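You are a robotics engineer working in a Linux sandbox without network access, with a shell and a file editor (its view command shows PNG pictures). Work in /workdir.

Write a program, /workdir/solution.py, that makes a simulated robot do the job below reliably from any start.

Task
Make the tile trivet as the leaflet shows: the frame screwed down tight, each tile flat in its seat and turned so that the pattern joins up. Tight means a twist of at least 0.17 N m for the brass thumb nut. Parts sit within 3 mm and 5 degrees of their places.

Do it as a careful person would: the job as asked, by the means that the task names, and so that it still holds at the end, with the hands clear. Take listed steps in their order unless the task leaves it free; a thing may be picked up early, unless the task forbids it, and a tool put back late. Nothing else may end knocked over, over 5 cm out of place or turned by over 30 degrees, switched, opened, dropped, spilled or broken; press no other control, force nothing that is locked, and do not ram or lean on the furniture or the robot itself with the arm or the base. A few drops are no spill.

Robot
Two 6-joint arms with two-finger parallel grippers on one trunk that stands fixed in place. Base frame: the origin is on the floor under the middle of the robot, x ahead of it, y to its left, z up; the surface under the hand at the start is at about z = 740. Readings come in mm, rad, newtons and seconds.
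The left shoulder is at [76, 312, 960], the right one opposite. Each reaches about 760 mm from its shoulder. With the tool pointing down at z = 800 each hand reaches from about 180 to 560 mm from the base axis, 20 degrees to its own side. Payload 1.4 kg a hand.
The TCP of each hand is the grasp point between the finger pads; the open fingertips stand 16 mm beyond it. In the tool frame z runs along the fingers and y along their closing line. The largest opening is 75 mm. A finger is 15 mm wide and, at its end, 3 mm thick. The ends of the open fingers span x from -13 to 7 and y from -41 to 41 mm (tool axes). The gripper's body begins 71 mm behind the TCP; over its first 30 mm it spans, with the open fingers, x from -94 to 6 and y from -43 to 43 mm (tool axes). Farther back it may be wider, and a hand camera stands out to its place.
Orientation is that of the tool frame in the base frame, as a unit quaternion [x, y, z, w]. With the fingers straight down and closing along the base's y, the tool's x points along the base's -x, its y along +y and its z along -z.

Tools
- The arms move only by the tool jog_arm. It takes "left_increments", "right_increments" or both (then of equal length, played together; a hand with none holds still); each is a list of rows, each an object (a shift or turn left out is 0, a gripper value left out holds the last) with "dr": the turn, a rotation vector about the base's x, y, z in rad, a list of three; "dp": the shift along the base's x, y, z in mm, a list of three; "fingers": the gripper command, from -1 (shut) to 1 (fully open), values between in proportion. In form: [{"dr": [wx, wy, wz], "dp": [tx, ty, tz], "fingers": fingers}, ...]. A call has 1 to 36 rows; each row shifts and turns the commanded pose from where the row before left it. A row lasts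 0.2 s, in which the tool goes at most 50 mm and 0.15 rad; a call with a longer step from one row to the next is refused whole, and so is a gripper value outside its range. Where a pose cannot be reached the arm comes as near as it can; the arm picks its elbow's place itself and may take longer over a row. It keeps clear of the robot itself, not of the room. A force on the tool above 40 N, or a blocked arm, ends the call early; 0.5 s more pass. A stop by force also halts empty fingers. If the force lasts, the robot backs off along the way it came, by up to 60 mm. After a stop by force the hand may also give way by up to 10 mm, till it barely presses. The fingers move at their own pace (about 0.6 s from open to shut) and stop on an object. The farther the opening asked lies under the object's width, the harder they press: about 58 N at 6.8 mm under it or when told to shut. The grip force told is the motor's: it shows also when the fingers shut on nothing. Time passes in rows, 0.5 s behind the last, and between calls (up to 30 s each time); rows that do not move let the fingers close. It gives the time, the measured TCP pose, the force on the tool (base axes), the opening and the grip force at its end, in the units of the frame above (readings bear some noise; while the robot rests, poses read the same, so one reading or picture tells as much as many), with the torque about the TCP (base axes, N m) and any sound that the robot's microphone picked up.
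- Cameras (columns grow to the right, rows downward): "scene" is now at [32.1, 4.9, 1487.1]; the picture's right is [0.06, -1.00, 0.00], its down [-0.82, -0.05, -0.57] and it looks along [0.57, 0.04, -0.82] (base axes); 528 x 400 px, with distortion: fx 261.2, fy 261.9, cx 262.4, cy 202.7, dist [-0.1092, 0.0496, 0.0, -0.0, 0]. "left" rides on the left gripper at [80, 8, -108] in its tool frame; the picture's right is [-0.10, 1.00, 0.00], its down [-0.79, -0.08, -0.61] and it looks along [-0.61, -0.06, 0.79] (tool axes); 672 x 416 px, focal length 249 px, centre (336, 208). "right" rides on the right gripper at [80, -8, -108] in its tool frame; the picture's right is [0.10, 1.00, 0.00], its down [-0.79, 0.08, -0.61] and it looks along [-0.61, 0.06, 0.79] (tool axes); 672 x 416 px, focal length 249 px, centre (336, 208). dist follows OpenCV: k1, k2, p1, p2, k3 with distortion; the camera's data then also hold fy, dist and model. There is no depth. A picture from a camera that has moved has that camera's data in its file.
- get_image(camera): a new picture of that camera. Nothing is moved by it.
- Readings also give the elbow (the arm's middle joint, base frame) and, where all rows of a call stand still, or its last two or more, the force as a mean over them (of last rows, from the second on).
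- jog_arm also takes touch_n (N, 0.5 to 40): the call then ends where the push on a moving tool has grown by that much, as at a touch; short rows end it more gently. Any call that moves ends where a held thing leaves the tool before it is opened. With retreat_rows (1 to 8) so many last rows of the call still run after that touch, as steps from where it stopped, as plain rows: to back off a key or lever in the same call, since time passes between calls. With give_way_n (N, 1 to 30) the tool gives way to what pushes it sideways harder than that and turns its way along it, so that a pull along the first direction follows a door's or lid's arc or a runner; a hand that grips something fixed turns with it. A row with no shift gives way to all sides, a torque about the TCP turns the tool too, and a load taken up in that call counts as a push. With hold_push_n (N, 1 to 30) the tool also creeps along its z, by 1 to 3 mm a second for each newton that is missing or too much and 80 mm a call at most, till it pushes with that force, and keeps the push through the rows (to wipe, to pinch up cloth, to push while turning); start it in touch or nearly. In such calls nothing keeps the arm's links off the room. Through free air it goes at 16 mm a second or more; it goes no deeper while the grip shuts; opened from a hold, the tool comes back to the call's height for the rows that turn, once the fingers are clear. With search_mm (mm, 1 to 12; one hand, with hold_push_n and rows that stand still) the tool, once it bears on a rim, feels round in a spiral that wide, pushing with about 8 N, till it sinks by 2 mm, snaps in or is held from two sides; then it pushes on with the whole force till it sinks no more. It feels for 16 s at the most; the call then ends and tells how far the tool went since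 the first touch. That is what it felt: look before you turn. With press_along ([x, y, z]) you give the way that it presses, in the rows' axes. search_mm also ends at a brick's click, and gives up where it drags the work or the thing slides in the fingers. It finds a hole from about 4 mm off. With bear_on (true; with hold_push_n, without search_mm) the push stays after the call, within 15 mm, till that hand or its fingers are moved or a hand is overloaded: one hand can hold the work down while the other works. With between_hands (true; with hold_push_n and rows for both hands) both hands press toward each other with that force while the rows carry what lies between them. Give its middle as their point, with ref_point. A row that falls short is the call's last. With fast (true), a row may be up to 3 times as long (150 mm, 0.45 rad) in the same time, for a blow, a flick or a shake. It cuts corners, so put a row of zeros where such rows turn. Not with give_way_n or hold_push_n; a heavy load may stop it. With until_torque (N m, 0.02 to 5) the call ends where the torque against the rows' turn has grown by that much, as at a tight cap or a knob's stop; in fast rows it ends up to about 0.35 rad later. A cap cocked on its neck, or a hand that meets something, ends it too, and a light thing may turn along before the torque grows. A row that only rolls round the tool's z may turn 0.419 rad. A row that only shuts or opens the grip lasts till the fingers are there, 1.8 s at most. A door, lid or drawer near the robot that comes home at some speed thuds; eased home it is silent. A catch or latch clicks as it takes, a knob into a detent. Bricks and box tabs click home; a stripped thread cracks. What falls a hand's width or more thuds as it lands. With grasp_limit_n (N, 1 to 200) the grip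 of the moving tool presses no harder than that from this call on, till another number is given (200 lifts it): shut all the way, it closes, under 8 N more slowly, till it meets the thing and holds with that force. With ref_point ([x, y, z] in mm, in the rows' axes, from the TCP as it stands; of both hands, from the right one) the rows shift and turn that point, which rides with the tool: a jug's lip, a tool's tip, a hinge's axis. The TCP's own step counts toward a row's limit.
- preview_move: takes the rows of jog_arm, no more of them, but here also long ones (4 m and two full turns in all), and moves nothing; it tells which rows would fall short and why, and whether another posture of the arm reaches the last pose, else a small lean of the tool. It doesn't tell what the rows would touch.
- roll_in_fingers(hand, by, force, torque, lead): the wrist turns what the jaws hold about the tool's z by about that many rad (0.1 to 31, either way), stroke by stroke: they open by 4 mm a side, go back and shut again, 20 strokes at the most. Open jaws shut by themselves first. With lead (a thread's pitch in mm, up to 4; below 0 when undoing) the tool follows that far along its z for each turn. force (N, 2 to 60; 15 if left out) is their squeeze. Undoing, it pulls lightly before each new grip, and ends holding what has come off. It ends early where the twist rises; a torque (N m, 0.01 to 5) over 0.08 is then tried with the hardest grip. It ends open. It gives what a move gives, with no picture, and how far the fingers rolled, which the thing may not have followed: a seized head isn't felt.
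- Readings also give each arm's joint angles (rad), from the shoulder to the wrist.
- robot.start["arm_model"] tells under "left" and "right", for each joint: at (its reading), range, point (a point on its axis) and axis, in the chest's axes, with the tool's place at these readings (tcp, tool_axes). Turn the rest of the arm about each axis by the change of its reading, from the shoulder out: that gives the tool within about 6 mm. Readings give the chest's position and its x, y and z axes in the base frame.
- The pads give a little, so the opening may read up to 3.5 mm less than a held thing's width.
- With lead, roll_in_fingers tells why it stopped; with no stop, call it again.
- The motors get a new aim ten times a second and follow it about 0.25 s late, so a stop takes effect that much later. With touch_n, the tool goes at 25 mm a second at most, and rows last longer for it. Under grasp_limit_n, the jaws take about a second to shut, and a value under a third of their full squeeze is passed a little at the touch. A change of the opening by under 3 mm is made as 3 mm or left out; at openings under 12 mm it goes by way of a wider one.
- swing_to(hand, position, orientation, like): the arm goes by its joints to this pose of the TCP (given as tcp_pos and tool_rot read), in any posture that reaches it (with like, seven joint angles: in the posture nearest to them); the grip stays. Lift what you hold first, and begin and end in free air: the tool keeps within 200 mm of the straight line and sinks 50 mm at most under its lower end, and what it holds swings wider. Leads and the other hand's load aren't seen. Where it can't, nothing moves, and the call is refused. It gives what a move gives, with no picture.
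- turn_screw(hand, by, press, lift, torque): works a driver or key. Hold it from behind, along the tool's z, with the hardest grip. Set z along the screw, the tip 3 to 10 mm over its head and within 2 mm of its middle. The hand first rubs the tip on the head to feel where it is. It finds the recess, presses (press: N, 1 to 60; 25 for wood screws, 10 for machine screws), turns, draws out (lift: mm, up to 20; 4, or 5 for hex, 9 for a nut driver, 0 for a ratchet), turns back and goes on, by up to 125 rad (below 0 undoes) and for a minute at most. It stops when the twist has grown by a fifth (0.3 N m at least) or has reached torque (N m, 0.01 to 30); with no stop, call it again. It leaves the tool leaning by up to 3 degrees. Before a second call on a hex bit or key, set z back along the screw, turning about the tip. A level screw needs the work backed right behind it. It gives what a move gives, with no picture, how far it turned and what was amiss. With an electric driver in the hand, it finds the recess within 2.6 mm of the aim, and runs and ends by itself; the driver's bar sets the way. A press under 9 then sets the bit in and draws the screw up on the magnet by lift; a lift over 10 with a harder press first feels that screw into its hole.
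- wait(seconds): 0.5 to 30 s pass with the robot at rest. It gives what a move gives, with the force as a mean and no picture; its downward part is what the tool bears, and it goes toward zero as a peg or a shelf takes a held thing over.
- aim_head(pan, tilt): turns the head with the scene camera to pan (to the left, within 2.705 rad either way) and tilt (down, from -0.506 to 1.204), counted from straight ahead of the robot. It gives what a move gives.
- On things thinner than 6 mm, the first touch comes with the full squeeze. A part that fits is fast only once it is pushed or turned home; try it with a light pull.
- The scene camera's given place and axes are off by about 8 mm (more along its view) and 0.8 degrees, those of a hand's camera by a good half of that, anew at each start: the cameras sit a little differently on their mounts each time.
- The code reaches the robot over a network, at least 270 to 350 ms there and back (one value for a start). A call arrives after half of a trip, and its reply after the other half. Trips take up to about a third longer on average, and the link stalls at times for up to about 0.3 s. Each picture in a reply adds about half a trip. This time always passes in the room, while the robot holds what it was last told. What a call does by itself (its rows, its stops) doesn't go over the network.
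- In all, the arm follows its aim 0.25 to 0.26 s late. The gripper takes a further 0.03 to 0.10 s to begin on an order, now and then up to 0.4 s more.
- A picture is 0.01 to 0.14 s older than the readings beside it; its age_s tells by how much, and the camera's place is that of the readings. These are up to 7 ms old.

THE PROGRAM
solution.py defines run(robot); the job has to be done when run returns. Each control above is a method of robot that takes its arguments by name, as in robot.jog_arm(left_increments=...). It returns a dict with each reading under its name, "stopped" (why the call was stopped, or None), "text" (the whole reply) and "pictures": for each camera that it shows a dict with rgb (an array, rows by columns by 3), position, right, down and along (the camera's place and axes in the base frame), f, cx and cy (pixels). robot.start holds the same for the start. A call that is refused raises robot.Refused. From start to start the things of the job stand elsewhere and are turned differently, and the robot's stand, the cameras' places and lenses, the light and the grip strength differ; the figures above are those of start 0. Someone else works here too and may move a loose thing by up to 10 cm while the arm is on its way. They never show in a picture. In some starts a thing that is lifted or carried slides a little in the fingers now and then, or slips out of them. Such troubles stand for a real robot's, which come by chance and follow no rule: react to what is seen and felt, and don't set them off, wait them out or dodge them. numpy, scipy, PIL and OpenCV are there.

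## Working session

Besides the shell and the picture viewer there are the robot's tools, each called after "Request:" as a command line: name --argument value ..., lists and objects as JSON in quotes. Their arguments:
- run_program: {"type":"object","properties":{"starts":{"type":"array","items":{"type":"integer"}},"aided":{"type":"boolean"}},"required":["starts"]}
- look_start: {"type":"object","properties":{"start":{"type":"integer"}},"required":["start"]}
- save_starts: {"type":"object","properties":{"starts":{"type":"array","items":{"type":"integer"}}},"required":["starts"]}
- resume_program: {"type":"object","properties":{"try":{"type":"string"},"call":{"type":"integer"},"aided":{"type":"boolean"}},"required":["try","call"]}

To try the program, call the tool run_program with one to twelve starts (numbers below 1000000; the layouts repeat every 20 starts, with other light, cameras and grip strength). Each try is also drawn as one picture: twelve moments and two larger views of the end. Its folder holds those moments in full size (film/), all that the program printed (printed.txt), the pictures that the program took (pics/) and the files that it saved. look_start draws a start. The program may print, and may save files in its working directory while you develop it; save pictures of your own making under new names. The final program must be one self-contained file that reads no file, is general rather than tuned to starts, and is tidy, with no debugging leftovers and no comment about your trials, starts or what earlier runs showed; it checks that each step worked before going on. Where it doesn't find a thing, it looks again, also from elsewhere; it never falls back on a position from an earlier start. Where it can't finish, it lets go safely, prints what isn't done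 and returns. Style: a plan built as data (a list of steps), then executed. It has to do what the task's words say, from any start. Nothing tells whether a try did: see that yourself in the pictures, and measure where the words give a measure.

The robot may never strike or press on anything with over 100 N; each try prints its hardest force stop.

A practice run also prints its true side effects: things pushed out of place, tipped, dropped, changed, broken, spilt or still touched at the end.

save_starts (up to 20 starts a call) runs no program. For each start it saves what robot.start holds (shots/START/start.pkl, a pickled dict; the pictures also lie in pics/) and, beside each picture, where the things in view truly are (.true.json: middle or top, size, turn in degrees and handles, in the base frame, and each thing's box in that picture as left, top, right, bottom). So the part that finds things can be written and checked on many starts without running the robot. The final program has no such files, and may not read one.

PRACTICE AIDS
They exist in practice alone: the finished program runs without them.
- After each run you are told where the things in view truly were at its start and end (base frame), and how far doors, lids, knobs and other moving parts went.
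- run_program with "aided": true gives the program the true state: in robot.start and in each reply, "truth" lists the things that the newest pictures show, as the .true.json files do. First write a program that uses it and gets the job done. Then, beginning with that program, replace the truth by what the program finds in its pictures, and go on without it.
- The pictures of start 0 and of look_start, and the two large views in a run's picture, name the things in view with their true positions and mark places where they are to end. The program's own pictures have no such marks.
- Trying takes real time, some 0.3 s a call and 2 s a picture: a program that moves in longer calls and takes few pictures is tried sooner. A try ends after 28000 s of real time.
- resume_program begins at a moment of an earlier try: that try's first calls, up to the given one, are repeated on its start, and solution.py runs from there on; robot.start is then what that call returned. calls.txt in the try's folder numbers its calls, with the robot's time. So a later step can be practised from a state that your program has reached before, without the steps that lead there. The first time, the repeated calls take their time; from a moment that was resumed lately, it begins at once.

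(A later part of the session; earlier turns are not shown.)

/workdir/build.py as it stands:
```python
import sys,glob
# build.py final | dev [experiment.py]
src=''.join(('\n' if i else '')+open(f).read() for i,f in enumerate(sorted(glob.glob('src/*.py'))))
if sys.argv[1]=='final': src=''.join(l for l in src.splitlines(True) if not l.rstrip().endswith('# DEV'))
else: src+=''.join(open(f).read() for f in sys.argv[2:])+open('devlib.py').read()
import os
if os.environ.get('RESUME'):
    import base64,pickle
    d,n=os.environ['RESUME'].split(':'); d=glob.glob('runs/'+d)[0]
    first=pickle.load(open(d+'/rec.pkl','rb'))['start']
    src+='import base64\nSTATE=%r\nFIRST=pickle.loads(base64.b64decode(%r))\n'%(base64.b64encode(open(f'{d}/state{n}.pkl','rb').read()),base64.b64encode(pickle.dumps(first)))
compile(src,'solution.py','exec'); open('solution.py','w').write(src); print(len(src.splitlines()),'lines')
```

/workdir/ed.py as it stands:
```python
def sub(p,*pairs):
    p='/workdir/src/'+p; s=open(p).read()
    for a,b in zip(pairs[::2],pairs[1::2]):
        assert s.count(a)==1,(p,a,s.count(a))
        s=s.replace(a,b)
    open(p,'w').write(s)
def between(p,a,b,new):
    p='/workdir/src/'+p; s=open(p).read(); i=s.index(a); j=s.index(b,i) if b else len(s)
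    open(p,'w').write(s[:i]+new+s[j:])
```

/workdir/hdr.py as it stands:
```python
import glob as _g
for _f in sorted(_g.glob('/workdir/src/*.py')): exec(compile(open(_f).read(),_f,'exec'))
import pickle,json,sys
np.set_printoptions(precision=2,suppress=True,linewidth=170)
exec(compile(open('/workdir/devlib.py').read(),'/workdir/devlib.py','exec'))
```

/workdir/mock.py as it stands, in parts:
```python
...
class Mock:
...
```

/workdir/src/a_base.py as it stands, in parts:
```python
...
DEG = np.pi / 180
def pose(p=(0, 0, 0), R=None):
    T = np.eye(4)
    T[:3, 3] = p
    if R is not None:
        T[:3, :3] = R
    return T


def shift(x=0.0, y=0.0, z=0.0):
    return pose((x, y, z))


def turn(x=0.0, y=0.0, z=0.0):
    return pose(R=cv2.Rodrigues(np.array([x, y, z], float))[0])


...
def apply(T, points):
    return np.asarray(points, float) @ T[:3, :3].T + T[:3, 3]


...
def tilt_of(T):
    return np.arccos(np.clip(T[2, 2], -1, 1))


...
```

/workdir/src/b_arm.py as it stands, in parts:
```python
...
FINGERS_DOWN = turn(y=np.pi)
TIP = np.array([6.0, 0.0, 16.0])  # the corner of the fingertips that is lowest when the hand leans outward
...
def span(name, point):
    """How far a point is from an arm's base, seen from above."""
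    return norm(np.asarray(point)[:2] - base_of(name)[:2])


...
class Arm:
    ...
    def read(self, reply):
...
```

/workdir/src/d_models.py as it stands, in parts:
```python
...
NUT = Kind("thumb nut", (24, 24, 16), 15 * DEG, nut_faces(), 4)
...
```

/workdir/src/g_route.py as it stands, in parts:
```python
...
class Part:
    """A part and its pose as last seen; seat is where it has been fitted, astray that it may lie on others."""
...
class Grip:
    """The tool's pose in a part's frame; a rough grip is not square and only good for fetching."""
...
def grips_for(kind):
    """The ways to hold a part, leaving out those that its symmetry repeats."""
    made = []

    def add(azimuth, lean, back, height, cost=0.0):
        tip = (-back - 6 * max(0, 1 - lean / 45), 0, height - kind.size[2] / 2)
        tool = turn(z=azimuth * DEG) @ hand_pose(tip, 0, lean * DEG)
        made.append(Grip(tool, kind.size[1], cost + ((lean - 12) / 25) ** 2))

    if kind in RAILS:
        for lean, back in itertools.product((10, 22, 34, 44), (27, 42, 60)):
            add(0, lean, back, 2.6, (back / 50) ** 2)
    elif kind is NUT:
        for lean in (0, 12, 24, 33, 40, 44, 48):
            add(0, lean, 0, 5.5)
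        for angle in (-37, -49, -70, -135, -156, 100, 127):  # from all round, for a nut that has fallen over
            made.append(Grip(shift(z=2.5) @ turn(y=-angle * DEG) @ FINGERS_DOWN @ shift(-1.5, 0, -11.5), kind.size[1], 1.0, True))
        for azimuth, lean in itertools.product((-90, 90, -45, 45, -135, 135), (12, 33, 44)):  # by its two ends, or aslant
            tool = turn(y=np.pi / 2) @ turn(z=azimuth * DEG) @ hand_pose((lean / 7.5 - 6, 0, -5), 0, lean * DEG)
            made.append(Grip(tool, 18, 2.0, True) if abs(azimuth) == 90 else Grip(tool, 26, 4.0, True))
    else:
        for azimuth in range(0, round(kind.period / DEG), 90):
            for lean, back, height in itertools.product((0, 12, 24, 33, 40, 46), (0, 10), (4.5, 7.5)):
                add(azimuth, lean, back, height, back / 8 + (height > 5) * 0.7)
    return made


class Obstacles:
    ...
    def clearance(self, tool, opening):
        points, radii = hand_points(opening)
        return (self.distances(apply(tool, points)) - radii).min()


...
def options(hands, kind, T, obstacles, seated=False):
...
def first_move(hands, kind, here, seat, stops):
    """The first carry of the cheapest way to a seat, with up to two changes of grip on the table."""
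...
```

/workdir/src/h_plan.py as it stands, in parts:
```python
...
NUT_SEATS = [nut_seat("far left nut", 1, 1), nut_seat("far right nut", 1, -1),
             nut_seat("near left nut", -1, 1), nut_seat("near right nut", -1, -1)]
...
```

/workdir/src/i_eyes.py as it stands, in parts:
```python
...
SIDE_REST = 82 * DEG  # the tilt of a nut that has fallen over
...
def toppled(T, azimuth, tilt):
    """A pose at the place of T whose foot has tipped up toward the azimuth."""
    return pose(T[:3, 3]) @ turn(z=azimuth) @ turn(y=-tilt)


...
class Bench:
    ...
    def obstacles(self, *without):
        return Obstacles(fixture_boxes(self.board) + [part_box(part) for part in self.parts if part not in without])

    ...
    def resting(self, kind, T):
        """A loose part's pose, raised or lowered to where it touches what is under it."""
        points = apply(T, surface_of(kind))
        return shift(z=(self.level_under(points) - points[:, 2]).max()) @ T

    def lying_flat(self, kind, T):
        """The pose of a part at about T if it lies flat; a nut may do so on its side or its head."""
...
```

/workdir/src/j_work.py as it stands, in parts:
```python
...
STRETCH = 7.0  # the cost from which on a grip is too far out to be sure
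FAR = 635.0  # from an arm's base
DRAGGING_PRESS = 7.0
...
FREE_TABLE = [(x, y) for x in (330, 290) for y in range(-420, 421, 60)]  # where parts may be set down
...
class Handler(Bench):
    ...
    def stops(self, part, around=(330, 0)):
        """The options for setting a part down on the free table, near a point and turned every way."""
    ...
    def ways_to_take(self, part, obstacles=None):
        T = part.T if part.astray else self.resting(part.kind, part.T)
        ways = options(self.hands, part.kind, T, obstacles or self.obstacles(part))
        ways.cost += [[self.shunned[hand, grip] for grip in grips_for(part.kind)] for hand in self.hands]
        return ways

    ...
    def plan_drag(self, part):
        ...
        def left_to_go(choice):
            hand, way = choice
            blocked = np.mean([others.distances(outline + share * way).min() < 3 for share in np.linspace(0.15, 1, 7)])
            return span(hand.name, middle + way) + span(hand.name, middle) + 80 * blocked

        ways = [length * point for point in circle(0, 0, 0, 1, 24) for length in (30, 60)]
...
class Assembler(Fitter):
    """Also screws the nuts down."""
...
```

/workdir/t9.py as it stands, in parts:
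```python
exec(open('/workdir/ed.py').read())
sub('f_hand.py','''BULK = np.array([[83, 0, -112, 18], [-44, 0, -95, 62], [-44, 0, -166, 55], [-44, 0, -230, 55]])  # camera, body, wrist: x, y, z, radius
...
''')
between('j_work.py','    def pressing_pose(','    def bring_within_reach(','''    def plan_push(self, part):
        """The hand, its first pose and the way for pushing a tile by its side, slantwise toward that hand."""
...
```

```bash
cd /workdir && cat > /tmp/t.py <<'EOF'
exec(open('/workdir/mock.py').read().split("if __name__")[0])
m=Mock(9); job=Assembler(m); job.board=m.board; job.parts=[]
for xy in ((500,-240),(330,-240),(600,-300)):
  for tilt in (np.pi,SIDE_REST):
    for az in (0,1.5,3):
        p=Part(NUT,job.resting(NUT,toppled(shift(*xy,750),az,tilt))); job.parts=[p]
        w=job.ways_to_take(p); c=w.cost+[g.cost for g in grips_for(NUT)]
        print(xy,round(tilt/DEG),az,p.T[2,3].round(1),[(h,g,round(c[h,g],1)) for h,g in zip(*np.nonzero(np.isfinite(c))) if h==1])
p=Part(NUT,job.resting(NUT,toppled(shift(500,-240,750),0,np.pi)))
for i,g in enumerate(grips_for(NUT)[:14]):
    t=p.T@g.tool; print(i,round(tilt_of(t@FINGERS_DOWN)/DEG),apply(t,TIP),round(job.obstacles(p).clearance(t,g.opening),1), t[:3,0].round(2))
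EOF
python3 /tmp/t.py | sed 's/np.int64//g; s/np.float64//g'
```

```text
(500, -240) 180 0 756.0 []
(500, -240) 180 1.5 756.0 []
(500, -240) 180 3 756.0 []
(500, -240) 82 0 759.3 [((1), (7), (1.0)), ((1), (8), (1.0)), ((1), (9), (1.0)), ((1), (14), (3.0)), ((1), (15), (3.7)), ((1), (17), (3.0)), ((1), (18), (3.0)), ((1), (19), (3.0)), ((1), (20), (4.8)), ((1), (21), (5.1)), ((1), (22), (5.2)), ((1), (23), (4.8)), ((1), (24), (5.0)), ((1), (25), (5.2))]
(500, -240) 82 1.5 759.3 [((1), (14), (2.0)), ((1), (15), (2.0)), ((1), (16), (2.0)), ((1), (26), (5.7)), ((1), (27), (5.4)), ((1), (28), (5.2))]
(500, -240) 82 3 759.3 [((1), (12), (1.0)), ((1), (13), (1.0))]
(330, -240) 180 0 748.0 []
(330, -240) 180 1.5 748.0 []
(330, -240) 180 3 748.0 []
(330, -240) 82 0 751.3 [((1), (7), (2.6)), ((1), (8), (1.0)), ((1), (9), (1.0)), ((1), (14), (2.2)), ((1), (15), (4.8)), ((1), (17), (2.1)), ((1), (18), (2.1)), ((1), (19), (2.1)), ((1), (20), (4.0)), ((1), (21), (4.0)), ((1), (22), (4.0)), ((1), (23), (4.0)), ((1), (24), (4.0)), ((1), (25), (4.0))]
(330, -240) 82 1.5 751.3 [((1), (4), (1.4)), ((1), (5), (1.8)), ((1), (6), (2.2)), ((1), (7), (1.1)), ((1), (8), (1.1)), ((1), (9), (1.1)), ((1), (12), (2.3)), ((1), (14), (2.0)), ((1), (15), (2.0)), ((1), (16), (2.5)), ((1), (20), (4.0)), ((1), (21), (4.0)), ((1), (22), (4.4)), ((1), (23), (6.0)), ((1), (26), (4.1)), ((1), (27), (4.1)), ((1), (28), (4.1))]
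(330, -240) 82 3 751.3 [((1), (5), (2.4)), ((1), (6), (2.2)), ((1), (12), (1.0)), ((1), (13), (2.0)), ((1), (14), (2.1)), ((1), (15), (2.1)), ((1), (16), (2.1)), ((1), (17), (3.9)), ((1), (20), (5.8)), ((1), (26), (4.0)), ((1), (27), (4.5)), ((1), (28), (6.3)), ((1), (29), (4.1)), ((1), (30), (4.1)), ((1), (31), (4.1))]
(600, -300) 180 0 756.0 []
(600, -300) 180 1.5 756.0 []
(600, -300) 180 3 756.0 []
(600, -300) 82 0 759.3 [((1), (7), (1.0)), ((1), (8), (1.0)), ((1), (9), (10.0)), ((1), (21), (5.3)), ((1), (22), (5.2)), ((1), (24), (5.3)), ((1), (25), (5.2))]
(600, -300) 82 1.5 759.3 [((1), (15), (2.0)), ((1), (16), (2.0)), ((1), (27), (5.4)), ((1), (28), (5.2))]
(600, -300) 82 3 759.3 [((1), (12), (1.4)), ((1), (13), (1.0))]
0 180 [ 506.  -240.   758.5] -45.5 [1. 0. 0.]
1 168 [ 504.4 -240.   758.5] -47.1 [1.  0.  0.2]
2 156 [ 502.8 -240.   758.5] -50.9 [0.9 0.  0.4]
3 147 [ 501.6 -240.   758.5] -64.9 [0.8 0.  0.5]
4 140 [ 500.7 -240.   758.5] -56.1 [0.8 0.  0.6]
5 136 [ 500.1 -240.   758.5] -56.6 [0.7 0.  0.7]
6 132 [ 500.  -240.   758.5] -61.0 [0.7 0.  0.7]
7 143 [ 506.3 -240.   754.4] -93.9 [ 0.8  0.  -0.6]
8 131 [ 506.3 -240.   753.1] -96.4 [ 0.7  0.  -0.8]
9 110 [ 505.8 -240.   750.8] -81.3 [ 0.3  0.  -0.9]
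10 45 [ 500.  -240.   747.1] -0.9 [-0.7  0.  -0.7]
11 24 [ 497.7 -240.   747.6] -0.4 [-0.9  0.  -0.4]
12 80 [ 494.8 -240.   757.2] -74.5 [-0.2  0.   1. ]
13 53 [ 493.7 -240.   754.4] -21.9 [-0.6  0.   0.8]
```

```bash
cd /workdir && cat > /tmp/p4.py <<'EOF'
exec(open('/workdir/ed.py').read())
sub('g_route.py','''            made.append(Grip(shift(z=2.5) @ turn(y=-angle * DEG) @ FINGERS_DOWN @ shift(-1.5, 0, -11.5), kind.size[1], 1.0, True))
''','''            depth = 2.6 if angle < -90 else 4.5
            tool = shift(z=2.5) @ turn(y=-angle * DEG) @ FINGERS_DOWN @ shift(depth, 0, depth) @ pose(-TIP)
            made.append(Grip(tool, kind.size[1], 1.0, True))
''')
sub('j_work.py','''            return span(hand.name, middle + way) + span(hand.name, middle) + 80 * blocked
''','''            too_near = max(0.0, FREE_TABLE[0][0] - middle[0] - way[0])
            return max(span(hand.name, middle + way), NEAR) + span(hand.name, middle) + 80 * blocked + 2 * too_near
''',"FAR = 635.0  # from an arm's base","NEAR, FAR = 450.0, 635.0  # from an arm's base")
EOF
python3 /tmp/p4.py; cat > /tmp/t.py <<'EOF'
exec(open('/workdir/mock.py').read().split("if __name__")[0])
m=Mock(9); job=Assembler(m); job.board=m.board; job.parts=[]
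seat=NUT_SEATS[0]; there=options(job.hands,NUT,job.board@seat.T,job.obstacles(),seated=True)
for xy in ((500,-240),(330,-240),(600,-300),(660,-420),(520,-20),(400,300)):
  for tilt,az in ((np.pi,0),(SIDE_REST,0),(SIDE_REST,.8),(SIDE_REST,1.5),(SIDE_REST,2.3),(SIDE_REST,3)):
        p=Part(NUT,job.resting(NUT,toppled(shift(*xy,750),az,tilt))); job.parts=[p]; out=[]
        for i in range(4):
            mv=first_move(job.hands,NUT,job.ways_to_take(p),there,lambda:job.stops(p))
            if mv.hand is None: out.append('NONE'); break
            t=mv.start@mv.grip.tool; e=mv.end@mv.grip.tool
            out.append(f"g{grips_for(NUT).index(mv.grip)} {tilt_of(t@FINGERS_DOWN)/DEG:.0f}>{tilt_of(e@FINGERS_DOWN)/DEG:.0f} nut{tilt_of(mv.end)/DEG:.0f} c{mv.cost:.1f}")
            if mv.final: break
            p.T=job.lying_flat(NUT,mv.end)
        print(xy,round(tilt/DEG),az,' | '.join(out))
EOF
python3 /tmp/t.py
```

```text
(500, -240) 180 0 g10 45>35 nut100 c13.3 | g5 38>44 nut0 c4.9
(500, -240) 82 0 g7 45>37 nut0 c8.5 | g4 40>40 nut0 c4.4
(500, -240) 82 0.8 g14 14>14 nut82 c10.5 | g4 42>40 nut0 c4.5
(500, -240) 82 1.5 g14 14>14 nut82 c9.6 | g4 42>40 nut0 c4.5
(500, -240) 82 2.3 g26 19>19 nut82 c11.8 | g5 38>44 nut0 c4.7
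(500, -240) 82 3 g12 18>18 nut82 c8.7 | g5 38>44 nut0 c4.7
(330, -240) 180 0 g10 45>35 nut100 c13.3 | g4 42>40 nut0 c4.5
(330, -240) 82 0 g9 12>12 nut82 c8.5 | g4 42>40 nut0 c4.5
(330, -240) 82 0.8 g9 12>12 nut82 c8.5 | g4 42>40 nut0 c4.5
(330, -240) 82 1.5 g5 38>44 nut0 c4.9
(330, -240) 82 2.3 g5 38>44 nut0 c4.8
(330, -240) 82 3 g6 34>48 nut0 c5.2
(600, -300) 180 0 g10 45>35 nut100 c13.3 | g5 38>44 nut0 c4.9
(600, -300) 82 0 g7 45>37 nut0 c8.5 | g4 40>40 nut0 c4.4
(600, -300) 82 0.8 g15 34>34 nut82 c10.7 | g4 42>40 nut0 c4.5
(600, -300) 82 1.5 g15 34>34 nut82 c9.7 | g4 42>40 nut0 c4.5
(600, -300) 82 2.3 g27 39>39 nut82 c11.8 | g5 38>44 nut0 c4.7
(600, -300) 82 3 g13 45>45 nut82 c8.7 | g5 38>44 nut0 c4.7
(660, -420) 180 0 g10 45>35 nut100 c13.3 | g5 38>44 nut0 c4.9
(660, -420) 82 0 g7 45>37 nut0 c8.5 | g4 40>40 nut0 c4.4
(660, -420) 82 0.8 g16 45>45 nut82 c10.3 | g5 38>44 nut0 c4.7
(660, -420) 82 1.5 g16 45>45 nut82 c9.8 | g5 38>44 nut0 c4.7
(660, -420) 82 2.3 g13 45>45 nut82 c8.8 | g5 38>44 nut0 c4.7
(660, -420) 82 3 g13 45>45 nut82 c8.7 | g5 38>44 nut0 c4.7
(520, -20) 180 0 g10 45>35 nut100 c13.3 | g4 42>40 nut0 c4.5
(520, -20) 82 0 g7 45>37 nut0 c8.5 | g4 40>40 nut0 c4.4
(520, -20) 82 0.8 g7 45>37 nut0 c8.5 | g4 40>40 nut0 c4.4
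(520, -20) 82 1.5 g7 45>37 nut0 c8.5 | g4 40>40 nut0 c4.4
(520, -20) 82 2.3 g13 45>45 nut82 c8.6 | g4 42>40 nut0 c4.5
(520, -20) 82 3 g13 45>45 nut82 c8.6 | g4 42>40 nut0 c4.5
(400, 300) 180 0 g10 45>35 nut100 c13.3 | g4 42>40 nut0 c4.5
(400, 300) 82 0 g7 45>37 nut0 c8.5 | g4 40>40 nut0 c4.4
(400, 300) 82 0.8 g20 8>8 nut82 c11.5 | g4 42>40 nut0 c4.5
(400, 300) 82 1.5 g14 14>14 nut82 c9.5 | g4 42>40 nut0 c4.5
(400, 300) 82 2.3 g14 14>14 nut82 c10.3 | g4 42>40 nut0 c4.5
(400, 300) 82 3 g13 45>45 nut82 c8.6 | g4 42>40 nut0 c4.5
```

```bash
cd /workdir && python3 build.py dev && rm -rf src_bak7 && cp -r src src_bak7
```

```text
2451 lines
```

Request:
run_program --starts '[41,45,47,49,51,42,43,46,48,50,52,56]' --aided true

```text
start 41: the program ran to its end; ended at 2886 s after 1452 calls; force stops 0; side effects: none; picture: runs/032_start41/film.png
truly, at the start (base frame, mm): light frame rail middle [533.0, -243.0, 760.0], turned 0.0 degrees; light frame rail middle [533.0, -355.0, 760.0], turned 0.0 degrees; dark frame rail middle [533.0, -299.0, 760.0], turned 0.0 degrees; dark frame rail middle [533.0, -411.0, 760.0], turned 0.0 degrees; middle tile middle [448.0, 108.0, 754.0], turned -86.0 degrees; edge tile middle [410.0, 270.0, 753.0], turned 130.0 degrees; edge tile middle [454.0, 375.0, 753.0], turned 87.0 degrees; edge tile middle [530.0, 108.0, 754.0], turned -178.0 degrees; edge tile middle [688.0, -36.0, 754.0], turned -99.0 degrees; corner tile middle [424.0, 194.0, 754.0], turned -97.0 degrees; corner tile middle [528.0, 258.0, 754.0], turned 178.0 degrees; corner tile middle [651.0, 220.0, 754.0], turned -139.0 degrees; corner tile middle [589.0, 375.0, 753.0], turned 57.0 degrees; brass thumb nut middle [509.0, -515.0, 756.0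], turned -99.0 degrees; brass thumb nut middle [279.0, -510.0, 748.0], turned 109.0 degrees; brass thumb nut middle [670.0, -429.0, 756.0], turned -122.0 degrees
truly, at the end (base frame, mm): light frame rail middle [625.0, -74.0, 763.0], turned 90.0 degrees; light frame rail middle [441.0, -73.0, 763.0], turned 90.0 degrees; dark frame rail middle [534.0, 17.0, 763.0], turned 0.0 degrees; dark frame rail middle [533.0, -165.0, 763.0], turned -1.0 degrees; middle tile middle [533.0, -74.0, 764.0], turned -91.0 degrees; edge tile middle [479.0, -74.0, 764.0], turned 89.0 degrees; edge tile middle [534.0, -20.0, 764.0], turned 0.0 degrees; edge tile middle [533.0, -128.0, 764.0], turned 180.0 degrees; edge tile middle [586.0, -74.0, 764.0], turned -90.0 degrees; corner tile middle [587.0, -128.0, 764.0], turned -90.0 degrees; corner tile middle [479.0, -20.0, 764.0], turned 90.0 degrees; corner tile middle [478.0, -127.0, 764.0], turned 179.0 degrees; corner tile middle [586.0, -20.0, 764.0], turned 0.0 degrees; brass thumb nut middle [624.0, -166.0, 777.0], turned -91.0 degrees; brass thumb nut middle [442.0, -165.0, 777.0], turned 156.0 degrees; brass thumb nut middle [625.0, 16.0, 777.0], turned -112.0 degrees
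Could not fetch what lies behind the base: the edge tile has been moved.
Could not put on the far right nut: the fingers missed the thumb nut.
The trivet is made.
calls 1452 time 2885.6 cpu 169

start 45: the program ran to its end; ended at 2906 s after 1399 calls; force stops 0; side effects: none; picture: runs/032_start45/film.png
truly, at the start (base frame, mm): light frame rail middle [533.0, -243.0, 760.0], turned 0.0 degrees; light frame rail middle [533.0, -355.0, 760.0], turned 0.0 degrees; dark frame rail middle [533.0, -299.0, 760.0], turned 0.0 degrees; dark frame rail middle [533.0, -411.0, 760.0], turned 0.0 degrees; middle tile middle [448.0, 108.0, 754.0], turned -86.0 degrees; edge tile middle [406.0, 330.0, 753.0], turned 158.0 degrees; edge tile middle [530.0, 194.0, 754.0], turned -93.0 degrees; edge tile middle [530.0, 108.0, 754.0], turned -178.0 degrees; edge tile middle [692.0, 19.0, 754.0], turned -163.0 degrees; corner tile middle [503.0, 353.0, 754.0], turned -18.0 degrees; corner tile middle [450.0, 199.0, 754.0], turned -169.0 degrees; corner tile middle [612.0, 169.0, 754.0], turned 5.0 degrees; corner tile middle [711.0, 262.0, 754.0], turned 76.0 degrees; brass thumb nut middle [400.0, -458.0, 748.0], turned 143.0 degrees; brass thumb nut middle [446.0, -561.0, 748.0], turned 15.0 degrees; brass thumb nut middle [685.0, -419.0, 756.0], turned -59.0 degrees
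truly, at the end (base frame, mm): light frame rail middle [442.0, -73.0, 763.0], turned 90.0 degrees; light frame rail middle [625.0, -75.0, 763.0], turned 90.0 degrees; dark frame rail middle [534.0, 17.0, 763.0], turned -1.0 degrees; dark frame rail middle [533.0, -165.0, 763.0], turned 0.0 degrees; middle tile middle [534.0, -75.0, 764.0], turned -90.0 degrees; edge tile middle [586.0, -75.0, 764.0], turned -90.0 degrees; edge tile middle [534.0, -127.0, 764.0], turned 180.0 degrees; edge tile middle [479.0, -75.0, 764.0], turned 90.0 degrees; edge tile middle [533.0, -22.0, 764.0], turned 0.0 degrees; corner tile middle [587.0, -128.0, 764.0], turned -90.0 degrees; corner tile middle [479.0, -20.0, 764.0], turned 89.0 degrees; corner tile middle [588.0, -21.0, 764.0], turned -1.0 degrees; corner tile middle [479.0, -127.0, 764.0], turned -180.0 degrees; brass thumb nut middle [443.0, 17.0, 777.0], turned 173.0 degrees; brass thumb nut middle [624.0, -166.0, 777.0], turned 22.0 degrees; brass thumb nut middle [442.0, -165.0, 777.0], turned -62.0 degrees
The trivet is made.
calls 1399 time 2905.6 cpu 140

start 47: the program ran to its end; ended at 3464 s after 1776 calls; force stops 0; side effects: none; picture: runs/032_start47/film.png
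truly, at the start (base frame, mm): light frame rail middle [533.0, -243.0, 760.0], turned 0.0 degrees; light frame rail middle [533.0, -355.0, 760.0], turned 0.0 degrees; dark frame rail middle [533.0, -299.0, 760.0], turned 0.0 degrees; dark frame rail middle [533.0, -411.0, 760.0], turned 0.0 degrees; middle tile middle [439.0, 128.0, 754.0], turned -114.0 degrees; edge tile middle [320.0, 252.0, 746.0], turned 97.0 degrees; edge tile middle [527.0, 220.0, 754.0], turned -179.0 degrees; edge tile middle [582.0, 111.0, 754.0], turned 56.0 degrees; edge tile middle [695.0, 178.0, 754.0], turned -35.0 degrees; corner tile middle [469.0, 364.0, 754.0], turned -82.0 degrees; corner tile middle [444.0, 221.0, 754.0], turned -79.0 degrees; corner tile middle [702.0, 36.0, 754.0], turned -71.0 degrees; corner tile middle [708.0, 278.0, 754.0], turned -121.0 degrees; brass thumb nut middle [349.0, -340.0, 748.0], turned 8.0 degrees; brass thumb nut middle [289.0, -382.0, 748.0], turned 109.0 degrees; brass thumb nut middle [595.0, -461.0, 756.0], turned -37.0 degrees
truly, at the end (base frame, mm): light frame rail middle [626.0, -74.0, 763.0], turned 90.0 degrees; light frame rail middle [442.0, -73.0, 763.0], turned 90.0 degrees; dark frame rail middle [535.0, 18.0, 763.0], turned 0.0 degrees; dark frame rail middle [533.0, -164.0, 763.0], turned 0.0 degrees; middle tile middle [534.0, -74.0, 764.0], turned 180.0 degrees; edge tile middle [587.0, -74.0, 764.0], turned -90.0 degrees; edge tile middle [534.0, -127.0, 764.0], turned 180.0 degrees; edge tile middle [534.0, -19.0, 764.0], turned 0.0 degrees; edge tile middle [479.0, -73.0, 764.0], turned 90.0 degrees; corner tile middle [480.0, -19.0, 764.0], turned 90.0 degrees; corner tile middle [587.0, -128.0, 764.0], turned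 -90.0 degrees; corner tile middle [588.0, -20.0, 764.0], turned 0.0 degrees; corner tile middle [479.0, -127.0, 764.0], turned 180.0 degrees; brass thumb nut middle [444.0, 17.0, 777.0], turned 58.0 degrees; brass thumb nut middle [442.0, -165.0, 777.0], turned 139.0 degrees; brass thumb nut middle [624.0, -166.0, 777.0], turned -45.0 degrees
Could not fetch what lies behind the base: no hand can take the corner tile.
Could not fetch what lies behind the base: no hand can take the corner tile.
Could not put on the right rail: the dark rail does not go in.
Could not put on the right rail: the dark rail does not go in.
Could not put on the right rail: the dark rail does not go in.
Could not put on the right rail: the dark rail does not go in.
The trivet is made.
calls 1776 time 3463.9 cpu 257

start 49: the program ran to its end; ended at 2941 s after 1410 calls; force stops 0; side effects: none; picture: runs/032_start49/film.png
truly, at the start (base frame, mm): light frame rail middle [533.0, -243.0, 760.0], turned 0.0 degrees; light frame rail middle [533.0, -355.0, 760.0], turned 0.0 degrees; dark frame rail middle [533.0, -299.0, 760.0], turned 0.0 degrees; dark frame rail middle [533.0, -411.0, 760.0], turned 0.0 degrees; middle tile middle [448.0, 108.0, 754.0], turned -86.0 degrees; edge tile middle [499.0, 380.0, 752.0], turned -23.0 degrees; edge tile middle [444.0, 271.0, 754.0], turned -80.0 degrees; edge tile middle [522.0, 137.0, 754.0], turned -64.0 degrees; edge tile middle [698.0, 14.0, 754.0], turned 152.0 degrees; corner tile middle [335.0, 245.0, 746.0], turned -39.0 degrees; corner tile middle [525.0, 264.0, 754.0], turned 117.0 degrees; corner tile middle [686.0, 137.0, 754.0], turned -79.0 degrees; corner tile middle [670.0, 356.0, 754.0], turned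 -99.0 degrees; brass thumb nut middle [339.0, -570.0, 748.0], turned 86.0 degrees; brass thumb nut middle [334.0, -424.0, 748.0], turned -38.0 degrees; brass thumb nut middle [668.0, -371.0, 756.0], turned -77.0 degrees
truly, at the end (base frame, mm): light frame rail middle [625.0, -75.0, 763.0], turned 90.0 degrees; light frame rail middle [442.0, -74.0, 763.0], turned 90.0 degrees; dark frame rail middle [533.0, 17.0, 763.0], turned 0.0 degrees; dark frame rail middle [533.0, -166.0, 763.0], turned 0.0 degrees; middle tile middle [533.0, -76.0, 764.0], turned -90.0 degrees; edge tile middle [533.0, -22.0, 764.0], turned 0.0 degrees; edge tile middle [533.0, -128.0, 764.0], turned 180.0 degrees; edge tile middle [586.0, -76.0, 764.0], turned -90.0 degrees; edge tile middle [479.0, -75.0, 764.0], turned 90.0 degrees; corner tile middle [587.0, -23.0, 764.0], turned -1.0 degrees; corner tile middle [588.0, -129.0, 764.0], turned -91.0 degrees; corner tile middle [479.0, -128.0, 764.0], turned 179.0 degrees; corner tile middle [479.0, -20.0, 764.0], turned 90.0 degrees; brass thumb nut middle [625.0, 15.0, 777.0], turned 126.0 degrees; brass thumb nut middle [624.0, -167.0, 777.0], turned -29.0 degrees; brass thumb nut middle [443.0, 16.0, 777.0], turned -44.0 degrees
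Could not tighten the far left nut: row 1 steps farther than a row can; nothing moved.
Could not tighten the far left nut: row 1 steps farther than a row can; nothing moved.
Could not lay the left tile: the fingers missed the edge tile.
Could not lay the left tile: the fingers missed the edge tile.
The trivet is made.
calls 1408 time 2941.1 cpu 168

start 51: the program ran to its end; ended at 3323 s after 1568 calls; force stops 0; side effects: none; picture: runs/032_start51/film.png
truly, at the start (base frame, mm): light frame rail middle [533.0, -193.0, 760.0], turned 0.0 degrees; light frame rail middle [533.0, -305.0, 760.0], turned 0.0 degrees; dark frame rail middle [533.0, -249.0, 760.0], turned 0.0 degrees; dark frame rail middle [533.0, -361.0, 760.0], turned 0.0 degrees; middle tile middle [431.0, 136.0, 754.0], turned 153.0 degrees; edge tile middle [457.0, 394.0, 754.0], turned 170.0 degrees; edge tile middle [530.0, 244.0, 754.0], turned -93.0 degrees; edge tile middle [540.0, 129.0, 754.0], turned 80.0 degrees; edge tile middle [677.0, 252.0, 754.0], turned 145.0 degrees; corner tile middle [317.0, 335.0, 746.0], turned 71.0 degrees; corner tile middle [404.0, 238.0, 752.0], turned -10.0 degrees; corner tile middle [612.0, 158.0, 754.0], turned -94.0 degrees; corner tile middle [607.0, 377.0, 754.0], turned 81.0 degrees; brass thumb nut middle [443.0, -518.0, 748.0], turned 163.0 degrees; brass thumb nut middle [395.0, -400.0, 751.0], turned -82.0 degrees; brass thumb nut middle [535.0, -484.0, 751.0], turned 81.0 degrees
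truly, at the end (base frame, mm): light frame rail middle [442.0, -24.0, 763.0], turned 90.0 degrees; light frame rail middle [625.0, -26.0, 763.0], turned 89.0 degrees; dark frame rail middle [533.0, -116.0, 763.0], turned -1.0 degrees; dark frame rail middle [533.0, 67.0, 763.0], turned 0.0 degrees; middle tile middle [533.0, -25.0, 764.0], turned 90.0 degrees; edge tile middle [534.0, -78.0, 764.0], turned 180.0 degrees; edge tile middle [586.0, -26.0, 764.0], turned -90.0 degrees; edge tile middle [533.0, 30.0, 764.0], turned 0.0 degrees; edge tile middle [480.0, -24.0, 764.0], turned 90.0 degrees; corner tile middle [586.0, -79.0, 764.0], turned -90.0 degrees; corner tile middle [587.0, 29.0, 764.0], turned 0.0 degrees; corner tile middle [479.0, -78.0, 764.0], turned 180.0 degrees; corner tile middle [481.0, 29.0, 764.0], turned 90.0 degrees; brass thumb nut middle [624.0, -117.0, 777.0], turned 169.0 degrees; brass thumb nut middle [443.0, 66.0, 777.0], turned 82.0 degrees; brass thumb nut middle [442.0, -116.0, 777.0], turned 180.0 degrees
Could not put on the far rail: the right arm was stopped in row 14 (right hand): the held thing left the tool; the commanded pose is now the measured one.
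Could not put on the near right nut: the fingers missed the thumb nut.
Could not put on the near right nut: the fingers missed the thumb nut.
Could not put on the near right nut: the thumb nut does not go in.
Could not lay the near right tile: the left arm was stopped in row 7 (left hand): the held thing left the tool; the commanded pose is now the measured one.
The trivet is made.
calls 1568 time 3323.1 cpu 237

start 42: the program ran to its end; ended at 2448 s after 1140 calls; force stops 0; side effects: none; picture: runs/032_start42/film.png
truly, at the start (base frame, mm): light frame rail middle [533.0, -143.0, 760.0], turned 0.0 degrees; light frame rail middle [533.0, -255.0, 760.0], turned 0.0 degrees; dark frame rail middle [533.0, -199.0, 760.0], turned 0.0 degrees; dark frame rail middle [533.0, -311.0, 760.0], turned 0.0 degrees; middle tile middle [448.0, 208.0, 754.0], turned -86.0 degrees; edge tile middle [494.0, 425.0, 754.0], turned 169.0 degrees; edge tile middle [476.0, 351.0, 754.0], turned 13.0 degrees; edge tile middle [530.0, 208.0, 754.0], turned -178.0 degrees; edge tile middle [612.0, 294.0, 754.0], turned -88.0 degrees; corner tile middle [365.0, 322.0, 746.0], turned -2.0 degrees; corner tile middle [408.0, 470.0, 753.0], turned -14.0 degrees; corner tile middle [690.0, 299.0, 754.0], turned 110.0 degrees; corner tile middle [624.0, 423.0, 754.0], turned -42.0 degrees; brass thumb nut middle [349.0, -371.0, 748.0], turned -11.0 degrees; brass thumb nut middle [399.0, -279.0, 748.0], turned 24.0 degrees; brass thumb nut middle [597.0, -380.0, 756.0], turned 22.0 degrees
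truly, at the end (base frame, mm): light frame rail middle [624.0, 25.0, 763.0], turned -91.0 degrees; light frame rail middle [442.0, 26.0, 763.0], turned 90.0 degrees; dark frame rail middle [532.0, -65.0, 764.0], turned 0.0 degrees; dark frame rail middle [533.0, 117.0, 763.0], turned 0.0 degrees; middle tile middle [448.0, 208.0, 754.0], turned -86.0 degrees; edge tile middle [495.0, 425.0, 754.0], turned 169.0 degrees; edge tile middle [477.0, 351.0, 754.0], turned 13.0 degrees; edge tile middle [530.0, 208.0, 754.0], turned -178.0 degrees; edge tile middle [612.0, 294.0, 754.0], turned -88.0 degrees; corner tile middle [365.0, 322.0, 746.0], turned -2.0 degrees; corner tile middle [402.0, 472.0, 751.0], turned -12.0 degrees; corner tile middle [691.0, 299.0, 754.0], turned 110.0 degrees; corner tile middle [625.0, 423.0, 754.0], turned -42.0 degrees; brass thumb nut middle [624.0, -66.0, 777.0], turned -12.0 degrees; brass thumb nut middle [625.0, 116.0, 777.0], turned 56.0 degrees; brass thumb nut middle [443.0, 117.0, 777.0], turned 64.0 degrees
Could not put on the near right nut: the thumb nut is not where it was.
Could not put on the near right nut: the thumb nut has been moved.
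Could not put on the near right nut: the thumb nut is not where it was.
Could not put on the near right nut: the fingers missed the thumb nut.
Could not put on the near right nut: the thumb nut is not where it was.
Could not put on the near right nut: the thumb nut is not where it was.
Not done: put on the near right nut; tighten the near right nut; lay the middle tile; lay the far tile; lay the left tile; lay the right tile; lay the near tile; lay the far left tile; lay the far right tile; lay the near left tile; lay the near right tile; check that the tiles lie flat.
calls 1140 time 2447.7 cpu 175

start 43: the program ran to its end; ended at 2951 s after 1410 calls; force stops 0; side effects: none; picture: runs/032_start43/film.png
truly, at the start (base frame, mm): light frame rail middle [533.0, -243.0, 760.0], turned 0.0 degrees; light frame rail middle [533.0, -355.0, 760.0], turned 0.0 degrees; dark frame rail middle [533.0, -299.0, 760.0], turned 0.0 degrees; dark frame rail middle [533.0, -411.0, 760.0], turned 0.0 degrees; middle tile middle [467.0, 99.0, 754.0], turned -53.0 degrees; edge tile middle [458.0, 203.0, 754.0], turned 71.0 degrees; edge tile middle [532.0, 329.0, 754.0], turned 86.0 degrees; edge tile middle [569.0, 116.0, 754.0], turned -142.0 degrees; edge tile middle [673.0, 197.0, 754.0], turned 84.0 degrees; corner tile middle [431.0, 365.0, 754.0], turned -169.0 degrees; corner tile middle [355.0, 260.0, 746.0], turned 83.0 degrees; corner tile middle [683.0, 118.0, 754.0], turned -123.0 degrees; corner tile middle [701.0, 271.0, 754.0], turned -24.0 degrees; brass thumb nut middle [495.0, -566.0, 748.0], turned -101.0 degrees; brass thumb nut middle [402.0, -499.0, 749.0], turned -13.0 degrees; brass thumb nut middle [701.0, -434.0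, 756.0], turned -43.0 degrees
truly, at the end (base frame, mm): light frame rail middle [441.0, -74.0, 763.0], turned 89.0 degrees; light frame rail middle [625.0, -76.0, 763.0], turned 89.0 degrees; dark frame rail middle [534.0, 16.0, 763.0], turned -1.0 degrees; dark frame rail middle [532.0, -166.0, 763.0], turned -1.0 degrees; middle tile middle [533.0, -76.0, 764.0], turned -90.0 degrees; edge tile middle [586.0, -77.0, 764.0], turned -90.0 degrees; edge tile middle [533.0, -21.0, 764.0], turned -1.0 degrees; edge tile middle [532.0, -129.0, 764.0], turned 180.0 degrees; edge tile middle [479.0, -75.0, 764.0], turned 89.0 degrees; corner tile middle [479.0, -21.0, 764.0], turned 89.0 degrees; corner tile middle [587.0, -129.0, 764.0], turned -91.0 degrees; corner tile middle [479.0, -128.0, 764.0], turned 179.0 degrees; corner tile middle [588.0, -22.0, 764.0], turned -1.0 degrees; brass thumb nut middle [625.0, 14.0, 777.0], turned -77.0 degrees; brass thumb nut middle [443.0, 16.0, 777.0], turned 14.0 degrees; brass thumb nut middle [441.0, -166.0, 777.0], turned -34.0 degrees
Could not put on the right rail: the right arm was stopped in row 7 (right hand): the held thing left the tool; the commanded pose is now the measured one.
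Could not tighten the near right nut: the right arm was stopped in row 6 (right hand): the held thing left the tool; the commanded pose is now the measured one.
Could not lay the far right tile: the left arm was stopped in row 11 (left hand): the held thing left the tool; the commanded pose is now the measured one.
The trivet is made.
calls 1410 time 2950.8 cpu 193

start 46: the program ran to its end; ended at 2986 s after 1459 calls; force stops 0; side effects: none; picture: runs/032_start46/film.png
truly, at the start (base frame, mm): light frame rail middle [533.0, -143.0, 760.0], turned 0.0 degrees; light frame rail middle [533.0, -255.0, 760.0], turned 0.0 degrees; dark frame rail middle [533.0, -199.0, 760.0], turned 0.0 degrees; dark frame rail middle [533.0, -311.0, 760.0], turned 0.0 degrees; middle tile middle [448.0, 208.0, 754.0], turned -86.0 degrees; edge tile middle [523.0, 447.0, 754.0], turned -171.0 degrees; edge tile middle [269.0, 336.0, 746.0], turned -59.0 degrees; edge tile middle [554.0, 182.0, 754.0], turned 70.0 degrees; edge tile middle [688.0, 72.0, 754.0], turned -23.0 degrees; corner tile middle [355.0, 291.0, 746.0], turned 132.0 degrees; corner tile middle [530.0, 380.0, 754.0], turned -87.0 degrees; corner tile middle [637.0, 208.0, 754.0], turned -37.0 degrees; corner tile middle [540.0, 290.0, 754.0], turned 113.0 degrees; brass thumb nut middle [305.0, -403.0, 748.0], turned -16.0 degrees; brass thumb nut middle [510.0, -451.0, 748.0], turned -167.0 degrees; brass thumb nut middle [673.0, -312.0, 756.0], turned -9.0 degrees
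truly, at the end (base frame, mm): light frame rail middle [441.0, 26.0, 763.0], turned 90.0 degrees; light frame rail middle [625.0, 24.0, 763.0], turned 90.0 degrees; dark frame rail middle [533.0, 117.0, 763.0], turned 0.0 degrees; dark frame rail middle [533.0, -65.0, 763.0], turned 0.0 degrees; middle tile middle [533.0, 26.0, 764.0], turned -90.0 degrees; edge tile middle [587.0, 25.0, 764.0], turned -90.0 degrees; edge tile middle [533.0, -28.0, 764.0], turned 180.0 degrees; edge tile middle [533.0, 80.0, 764.0], turned 0.0 degrees; edge tile middle [479.0, 26.0, 764.0], turned 90.0 degrees; corner tile middle [478.0, -28.0, 764.0], turned 180.0 degrees; corner tile middle [587.0, -28.0, 764.0], turned -90.0 degrees; corner tile middle [588.0, 79.0, 764.0], turned 0.0 degrees; corner tile middle [479.0, 80.0, 764.0], turned 90.0 degrees; brass thumb nut middle [625.0, 116.0, 777.0], turned 51.0 degrees; brass thumb nut middle [624.0, -66.0, 777.0], turned -158.0 degrees; brass thumb nut middle [443.0, 117.0, 777.0], turned 15.0 degrees
Could not put on the left rail: the right arm was stopped in row 7 (right hand): the held thing left the tool; the commanded pose is now the measured one.
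Could not put on the left rail: the dark rail does not go in.
Could not put on the right rail: the right rail does not sit in its seat.
Could not tighten the far left nut: the left arm was stopped in row 7 (left hand): the held thing left the tool; the commanded pose is now the measured one.
Could not put on the near right nut: the thumb nut has been moved.
Could not lay the left tile: the left arm was stopped in row 7 (left hand): the held thing left the tool; the commanded pose is now the measured one.
Could not lay the right tile: the fingers missed the edge tile.
Could not lay the right tile: the edge tile has been moved.
Could not lay the right tile: the edge tile is not where it was.
Could not lay the right tile: row 11 steps farther than a row can; nothing moved.
Could not lay the right tile: the edge tile has been moved.
The trivet is made.
calls 1456 time 2986.3 cpu 254

start 48: the program ran to its end; ended at 2695 s after 1264 calls; force stops 0; side effects: none; picture: runs/032_start48/film.png
truly, at the start (base frame, mm): light frame rail middle [533.0, -143.0, 760.0], turned 0.0 degrees; light frame rail middle [533.0, -255.0, 760.0], turned 0.0 degrees; dark frame rail middle [533.0, -199.0, 760.0], turned 0.0 degrees; dark frame rail middle [533.0, -311.0, 760.0], turned 0.0 degrees; middle tile middle [448.0, 208.0, 754.0], turned -86.0 degrees; edge tile middle [472.0, 314.0, 754.0], turned -49.0 degrees; edge tile middle [282.0, 310.0, 746.0], turned -165.0 degrees; edge tile middle [536.0, 231.0, 754.0], turned -136.0 degrees; edge tile middle [688.0, 301.0, 754.0], turned 63.0 degrees; corner tile middle [526.0, 425.0, 754.0], turned 103.0 degrees; corner tile middle [412.0, 474.0, 753.0], turned -164.0 degrees; corner tile middle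 [687.0, 216.0, 754.0], turned 156.0 degrees; corner tile middle [658.0, 387.0, 754.0], turned -11.0 degrees; brass thumb nut middle [256.0, -399.0, 748.0], turned 97.0 degrees; brass thumb nut middle [271.0, -296.0, 748.0], turned -160.0 degrees; brass thumb nut middle [544.0, -351.0, 756.0], turned -15.0 degrees
truly, at the end (base frame, mm): light frame rail middle [441.0, 26.0, 763.0], turned 89.0 degrees; light frame rail middle [624.0, 24.0, 763.0], turned 89.0 degrees; dark frame rail middle [531.0, -65.0, 763.0], turned -1.0 degrees; dark frame rail middle [533.0, 116.0, 763.0], turned -1.0 degrees; middle tile middle [532.0, 26.0, 764.0], turned -91.0 degrees; edge tile middle [532.0, -28.0, 764.0], turned 179.0 degrees; edge tile middle [478.0, 26.0, 764.0], turned 89.0 degrees; edge tile middle [586.0, 24.0, 764.0], turned -91.0 degrees; edge tile middle [534.0, 78.0, 764.0], turned -1.0 degrees; corner tile middle [586.0, 78.0, 764.0], turned 0.0 degrees; corner tile middle [586.0, -29.0, 764.0], turned -91.0 degrees; corner tile middle [479.0, 79.0, 764.0], turned 88.0 degrees; corner tile middle [478.0, -28.0, 764.0], turned 179.0 degrees; brass thumb nut middle [443.0, 117.0, 777.0], turned 100.0 degrees; brass thumb nut middle [625.0, 115.0, 777.0], turned -140.0 degrees; brass thumb nut middle [623.0, -67.0, 777.0], turned -24.0 degrees
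The trivet is made.
calls 1264 time 2695.2 cpu 126

start 50: the program ran to its end; ended at 2755 s after 1322 calls; force stops 0; side effects: none; picture: runs/032_start50/film.png
truly, at the start (base frame, mm): light frame rail middle [533.0, -193.0, 760.0], turned 0.0 degrees; light frame rail middle [533.0, -305.0, 760.0], turned 0.0 degrees; dark frame rail middle [533.0, -249.0, 760.0], turned 0.0 degrees; dark frame rail middle [533.0, -361.0, 760.0], turned 0.0 degrees; middle tile middle [448.0, 158.0, 754.0], turned -86.0 degrees; edge tile middle [503.0, 407.0, 754.0], turned 83.0 degrees; edge tile middle [536.0, 206.0, 754.0], turned 154.0 degrees; edge tile middle [513.0, 127.0, 754.0], turned 87.0 degrees; edge tile middle [666.0, 253.0, 754.0], turned 128.0 degrees; corner tile middle [343.0, 332.0, 746.0], turned -81.0 degrees; corner tile middle [452.0, 295.0, 754.0], turned 78.0 degrees; corner tile middle [664.0, 174.0, 754.0], turned 79.0 degrees; corner tile middle [656.0, 377.0, 754.0], turned -142.0 degrees; brass thumb nut middle [392.0, -507.0, 748.0], turned -30.0 degrees; brass thumb nut middle [294.0, -285.0, 748.0], turned 170.0 degrees; brass thumb nut middle [606.0, -483.0, 748.0], turned -180.0 degrees
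truly, at the end (base frame, mm): light frame rail middle [442.0, -23.0, 763.0], turned 90.0 degrees; light frame rail middle [625.0, -24.0, 763.0], turned 90.0 degrees; dark frame rail middle [533.0, -115.0, 763.0], turned 0.0 degrees; dark frame rail middle [533.0, 67.0, 763.0], turned 0.0 degrees; middle tile middle [533.0, -24.0, 764.0], turned -90.0 degrees; edge tile middle [533.0, 29.0, 764.0], turned 0.0 degrees; edge tile middle [479.0, -24.0, 764.0], turned 90.0 degrees; edge tile middle [588.0, -24.0, 764.0], turned -90.0 degrees; edge tile middle [533.0, -77.0, 764.0], turned 180.0 degrees; corner tile middle [588.0, -78.0, 764.0], turned -90.0 degrees; corner tile middle [588.0, 29.0, 764.0], turned -1.0 degrees; corner tile middle [480.0, 30.0, 764.0], turned 90.0 degrees; corner tile middle [478.0, -77.0, 764.0], turned 180.0 degrees; brass thumb nut middle [624.0, -116.0, 777.0], turned -26.0 degrees; brass thumb nut middle [625.0, 66.0, 777.0], turned 172.0 degrees; brass thumb nut middle [442.0, -115.0, 777.0], turned -138.0 degrees
The trivet is made.
calls 1322 time 2754.5 cpu 145

start 52: the program ran to its end; ended at 3084 s after 1538 calls; force stops 0; side effects: none; picture: runs/032_start52/film.png
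truly, at the start (base frame, mm): light frame rail middle [533.0, -93.0, 760.0], turned 0.0 degrees; light frame rail middle [533.0, -205.0, 760.0], turned 0.0 degrees; dark frame rail middle [533.0, -149.0, 760.0], turned 0.0 degrees; dark frame rail middle [533.0, -261.0, 760.0], turned 0.0 degrees; middle tile middle [432.0, 228.0, 754.0], turned 118.0 degrees; edge tile middle [448.0, 430.0, 754.0], turned 3.0 degrees; edge tile middle [488.0, 530.0, 752.0], turned -149.0 degrees; edge tile middle [574.0, 263.0, 754.0], turned 149.0 degrees; edge tile middle [689.0, 235.0, 754.0], turned 6.0 degrees; corner tile middle [289.0, 404.0, 746.0], turned -180.0 degrees; corner tile middle [477.0, 359.0, 754.0], turned -88.0 degrees; corner tile middle [690.0, 337.0, 754.0], turned 128.0 degrees; corner tile middle [702.0, 462.0, 754.0], turned 126.0 degrees; brass thumb nut middle [401.0, -333.0, 748.0], turned 32.0 degrees; brass thumb nut middle [399.0, -260.0, 748.0], turned 133.0 degrees; brass thumb nut middle [679.0, -238.0, 756.0], turned 117.0 degrees
truly, at the end (base frame, mm): light frame rail middle [625.0, 75.0, 763.0], turned -90.0 degrees; light frame rail middle [442.0, 77.0, 763.0], turned 89.0 degrees; dark frame rail middle [533.0, 167.0, 763.0], turned 0.0 degrees; dark frame rail middle [532.0, -14.0, 763.0], turned -1.0 degrees; middle tile middle [533.0, 76.0, 764.0], turned 89.0 degrees; edge tile middle [586.0, 76.0, 764.0], turned -90.0 degrees; edge tile middle [533.0, 130.0, 764.0], turned 0.0 degrees; edge tile middle [533.0, 23.0, 764.0], turned 180.0 degrees; edge tile middle [479.0, 77.0, 764.0], turned 89.0 degrees; corner tile middle [587.0, 22.0, 764.0], turned -90.0 degrees; corner tile middle [588.0, 130.0, 764.0], turned 0.0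 degrees; corner tile middle [480.0, 129.0, 764.0], turned 90.0 degrees; corner tile middle [478.0, 24.0, 764.0], turned 180.0 degrees; brass thumb nut middle [623.0, -16.0, 777.0], turned 25.0 degrees; brass thumb nut middle [625.0, 166.0, 777.0], turned 109.0 degrees; brass thumb nut middle [441.0, -14.0, 777.0], turned 171.0 degrees
Could not put on the near left nut: the fingers missed the thumb nut.
Could not lay the near tile: the fingers missed the edge tile.
Could not lay the far right tile: the fingers missed the corner tile.
Could not lay the near right tile: the fingers missed the corner tile.
The trivet is made.
calls 1538 time 3083.8 cpu 198

start 56: the program ran to its end; ended at 2251 s after 1113 calls; force stops 0; side effects: none; picture: runs/032_start56/film.png
truly, at the start (base frame, mm): light frame rail middle [533.0, -93.0, 760.0], turned 0.0 degrees; light frame rail middle [533.0, -205.0, 760.0], turned 0.0 degrees; dark frame rail middle [533.0, -149.0, 760.0], turned 0.0 degrees; dark frame rail middle [533.0, -261.0, 760.0], turned 0.0 degrees; middle tile middle [432.0, 236.0, 754.0], turned -17.0 degrees; edge tile middle [425.0, 496.0, 754.0], turned 142.0 degrees; edge tile middle [451.0, 411.0, 754.0], turned -96.0 degrees; edge tile middle [538.0, 287.0, 754.0], turned 83.0 degrees; edge tile middle [648.0, 279.0, 754.0], turned -15.0 degrees; corner tile middle [329.0, 362.0, 746.0], turned -112.0 degrees; corner tile middle [504.0, 490.0, 754.0], turned 80.0 degrees; corner tile middle [698.0, 103.0, 754.0], turned -119.0 degrees; corner tile middle [623.0, 500.0, 754.0], turned 51.0 degrees; brass thumb nut middle [505.0, -412.0, 748.0], turned 93.0 degrees; brass thumb nut middle [332.0, -240.0, 748.0], turned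 104.0 degrees; brass thumb nut middle [612.0, -329.0, 756.0], turned 179.0 degrees
truly, at the end (base frame, mm): light frame rail middle [642.0, 91.0, 763.0], turned -88.0 degrees; light frame rail middle [459.0, 84.0, 763.0], turned 92.0 degrees; dark frame rail middle [554.0, -3.0, 764.0], turned 2.0 degrees; dark frame rail middle [547.0, 179.0, 764.0], turned -178.0 degrees; middle tile middle [444.0, 245.0, 754.0], turned -16.0 degrees; edge tile middle [430.0, 505.0, 754.0], turned 143.0 degrees; edge tile middle [459.0, 421.0, 754.0], turned -94.0 degrees; edge tile middle [549.0, 299.0, 754.0], turned 84.0 degrees; edge tile middle [659.0, 294.0, 754.0], turned -13.0 degrees; corner tile middle [329.0, 362.0, 746.0], turned -112.0 degrees; corner tile middle [510.0, 501.0, 754.0], turned 82.0 degrees; corner tile middle [713.0, 118.0, 754.0], turned -118.0 degrees; corner tile middle [628.0, 514.0, 754.0], turned 52.0 degrees; brass thumb nut middle [407.0, -391.0, 748.0], turned 100.0 degrees; brass thumb nut middle [638.0, 183.0, 777.0], turned 110.0 degrees; brass thumb nut middle [645.0, 1.0, 777.0], turned 166.0 degrees
Could not tighten the far right nut: the right arm was stopped in row 7 (right hand): the held thing left the tool; the commanded pose is now the measured one.
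Could not tighten the far right nut: the right arm was stopped in row 6 (right hand): the held thing left the tool; the commanded pose is now the measured one.
Could not tighten the far right nut: the right arm was stopped in row 3 (right hand): the held thing left the tool; the commanded pose is now the measured one.
Could not tighten the far right nut: a thumb nut is not on its stud.
Could not tighten the far right nut: the thumb nut is not where it was.
Could not tighten the far right nut: the thumb nut has been moved.
Not done: tighten the far right nut; put on the near left nut; tighten the near left nut; put on the near right nut; tighten the near right nut; lay the middle tile; lay the far tile; lay the left tile; lay the right tile; lay the near tile; lay the far left tile; lay the far right tile; lay the near left tile; lay the near right tile; check that the tiles lie flat.
calls 1113 time 2250.6 cpu 94
```

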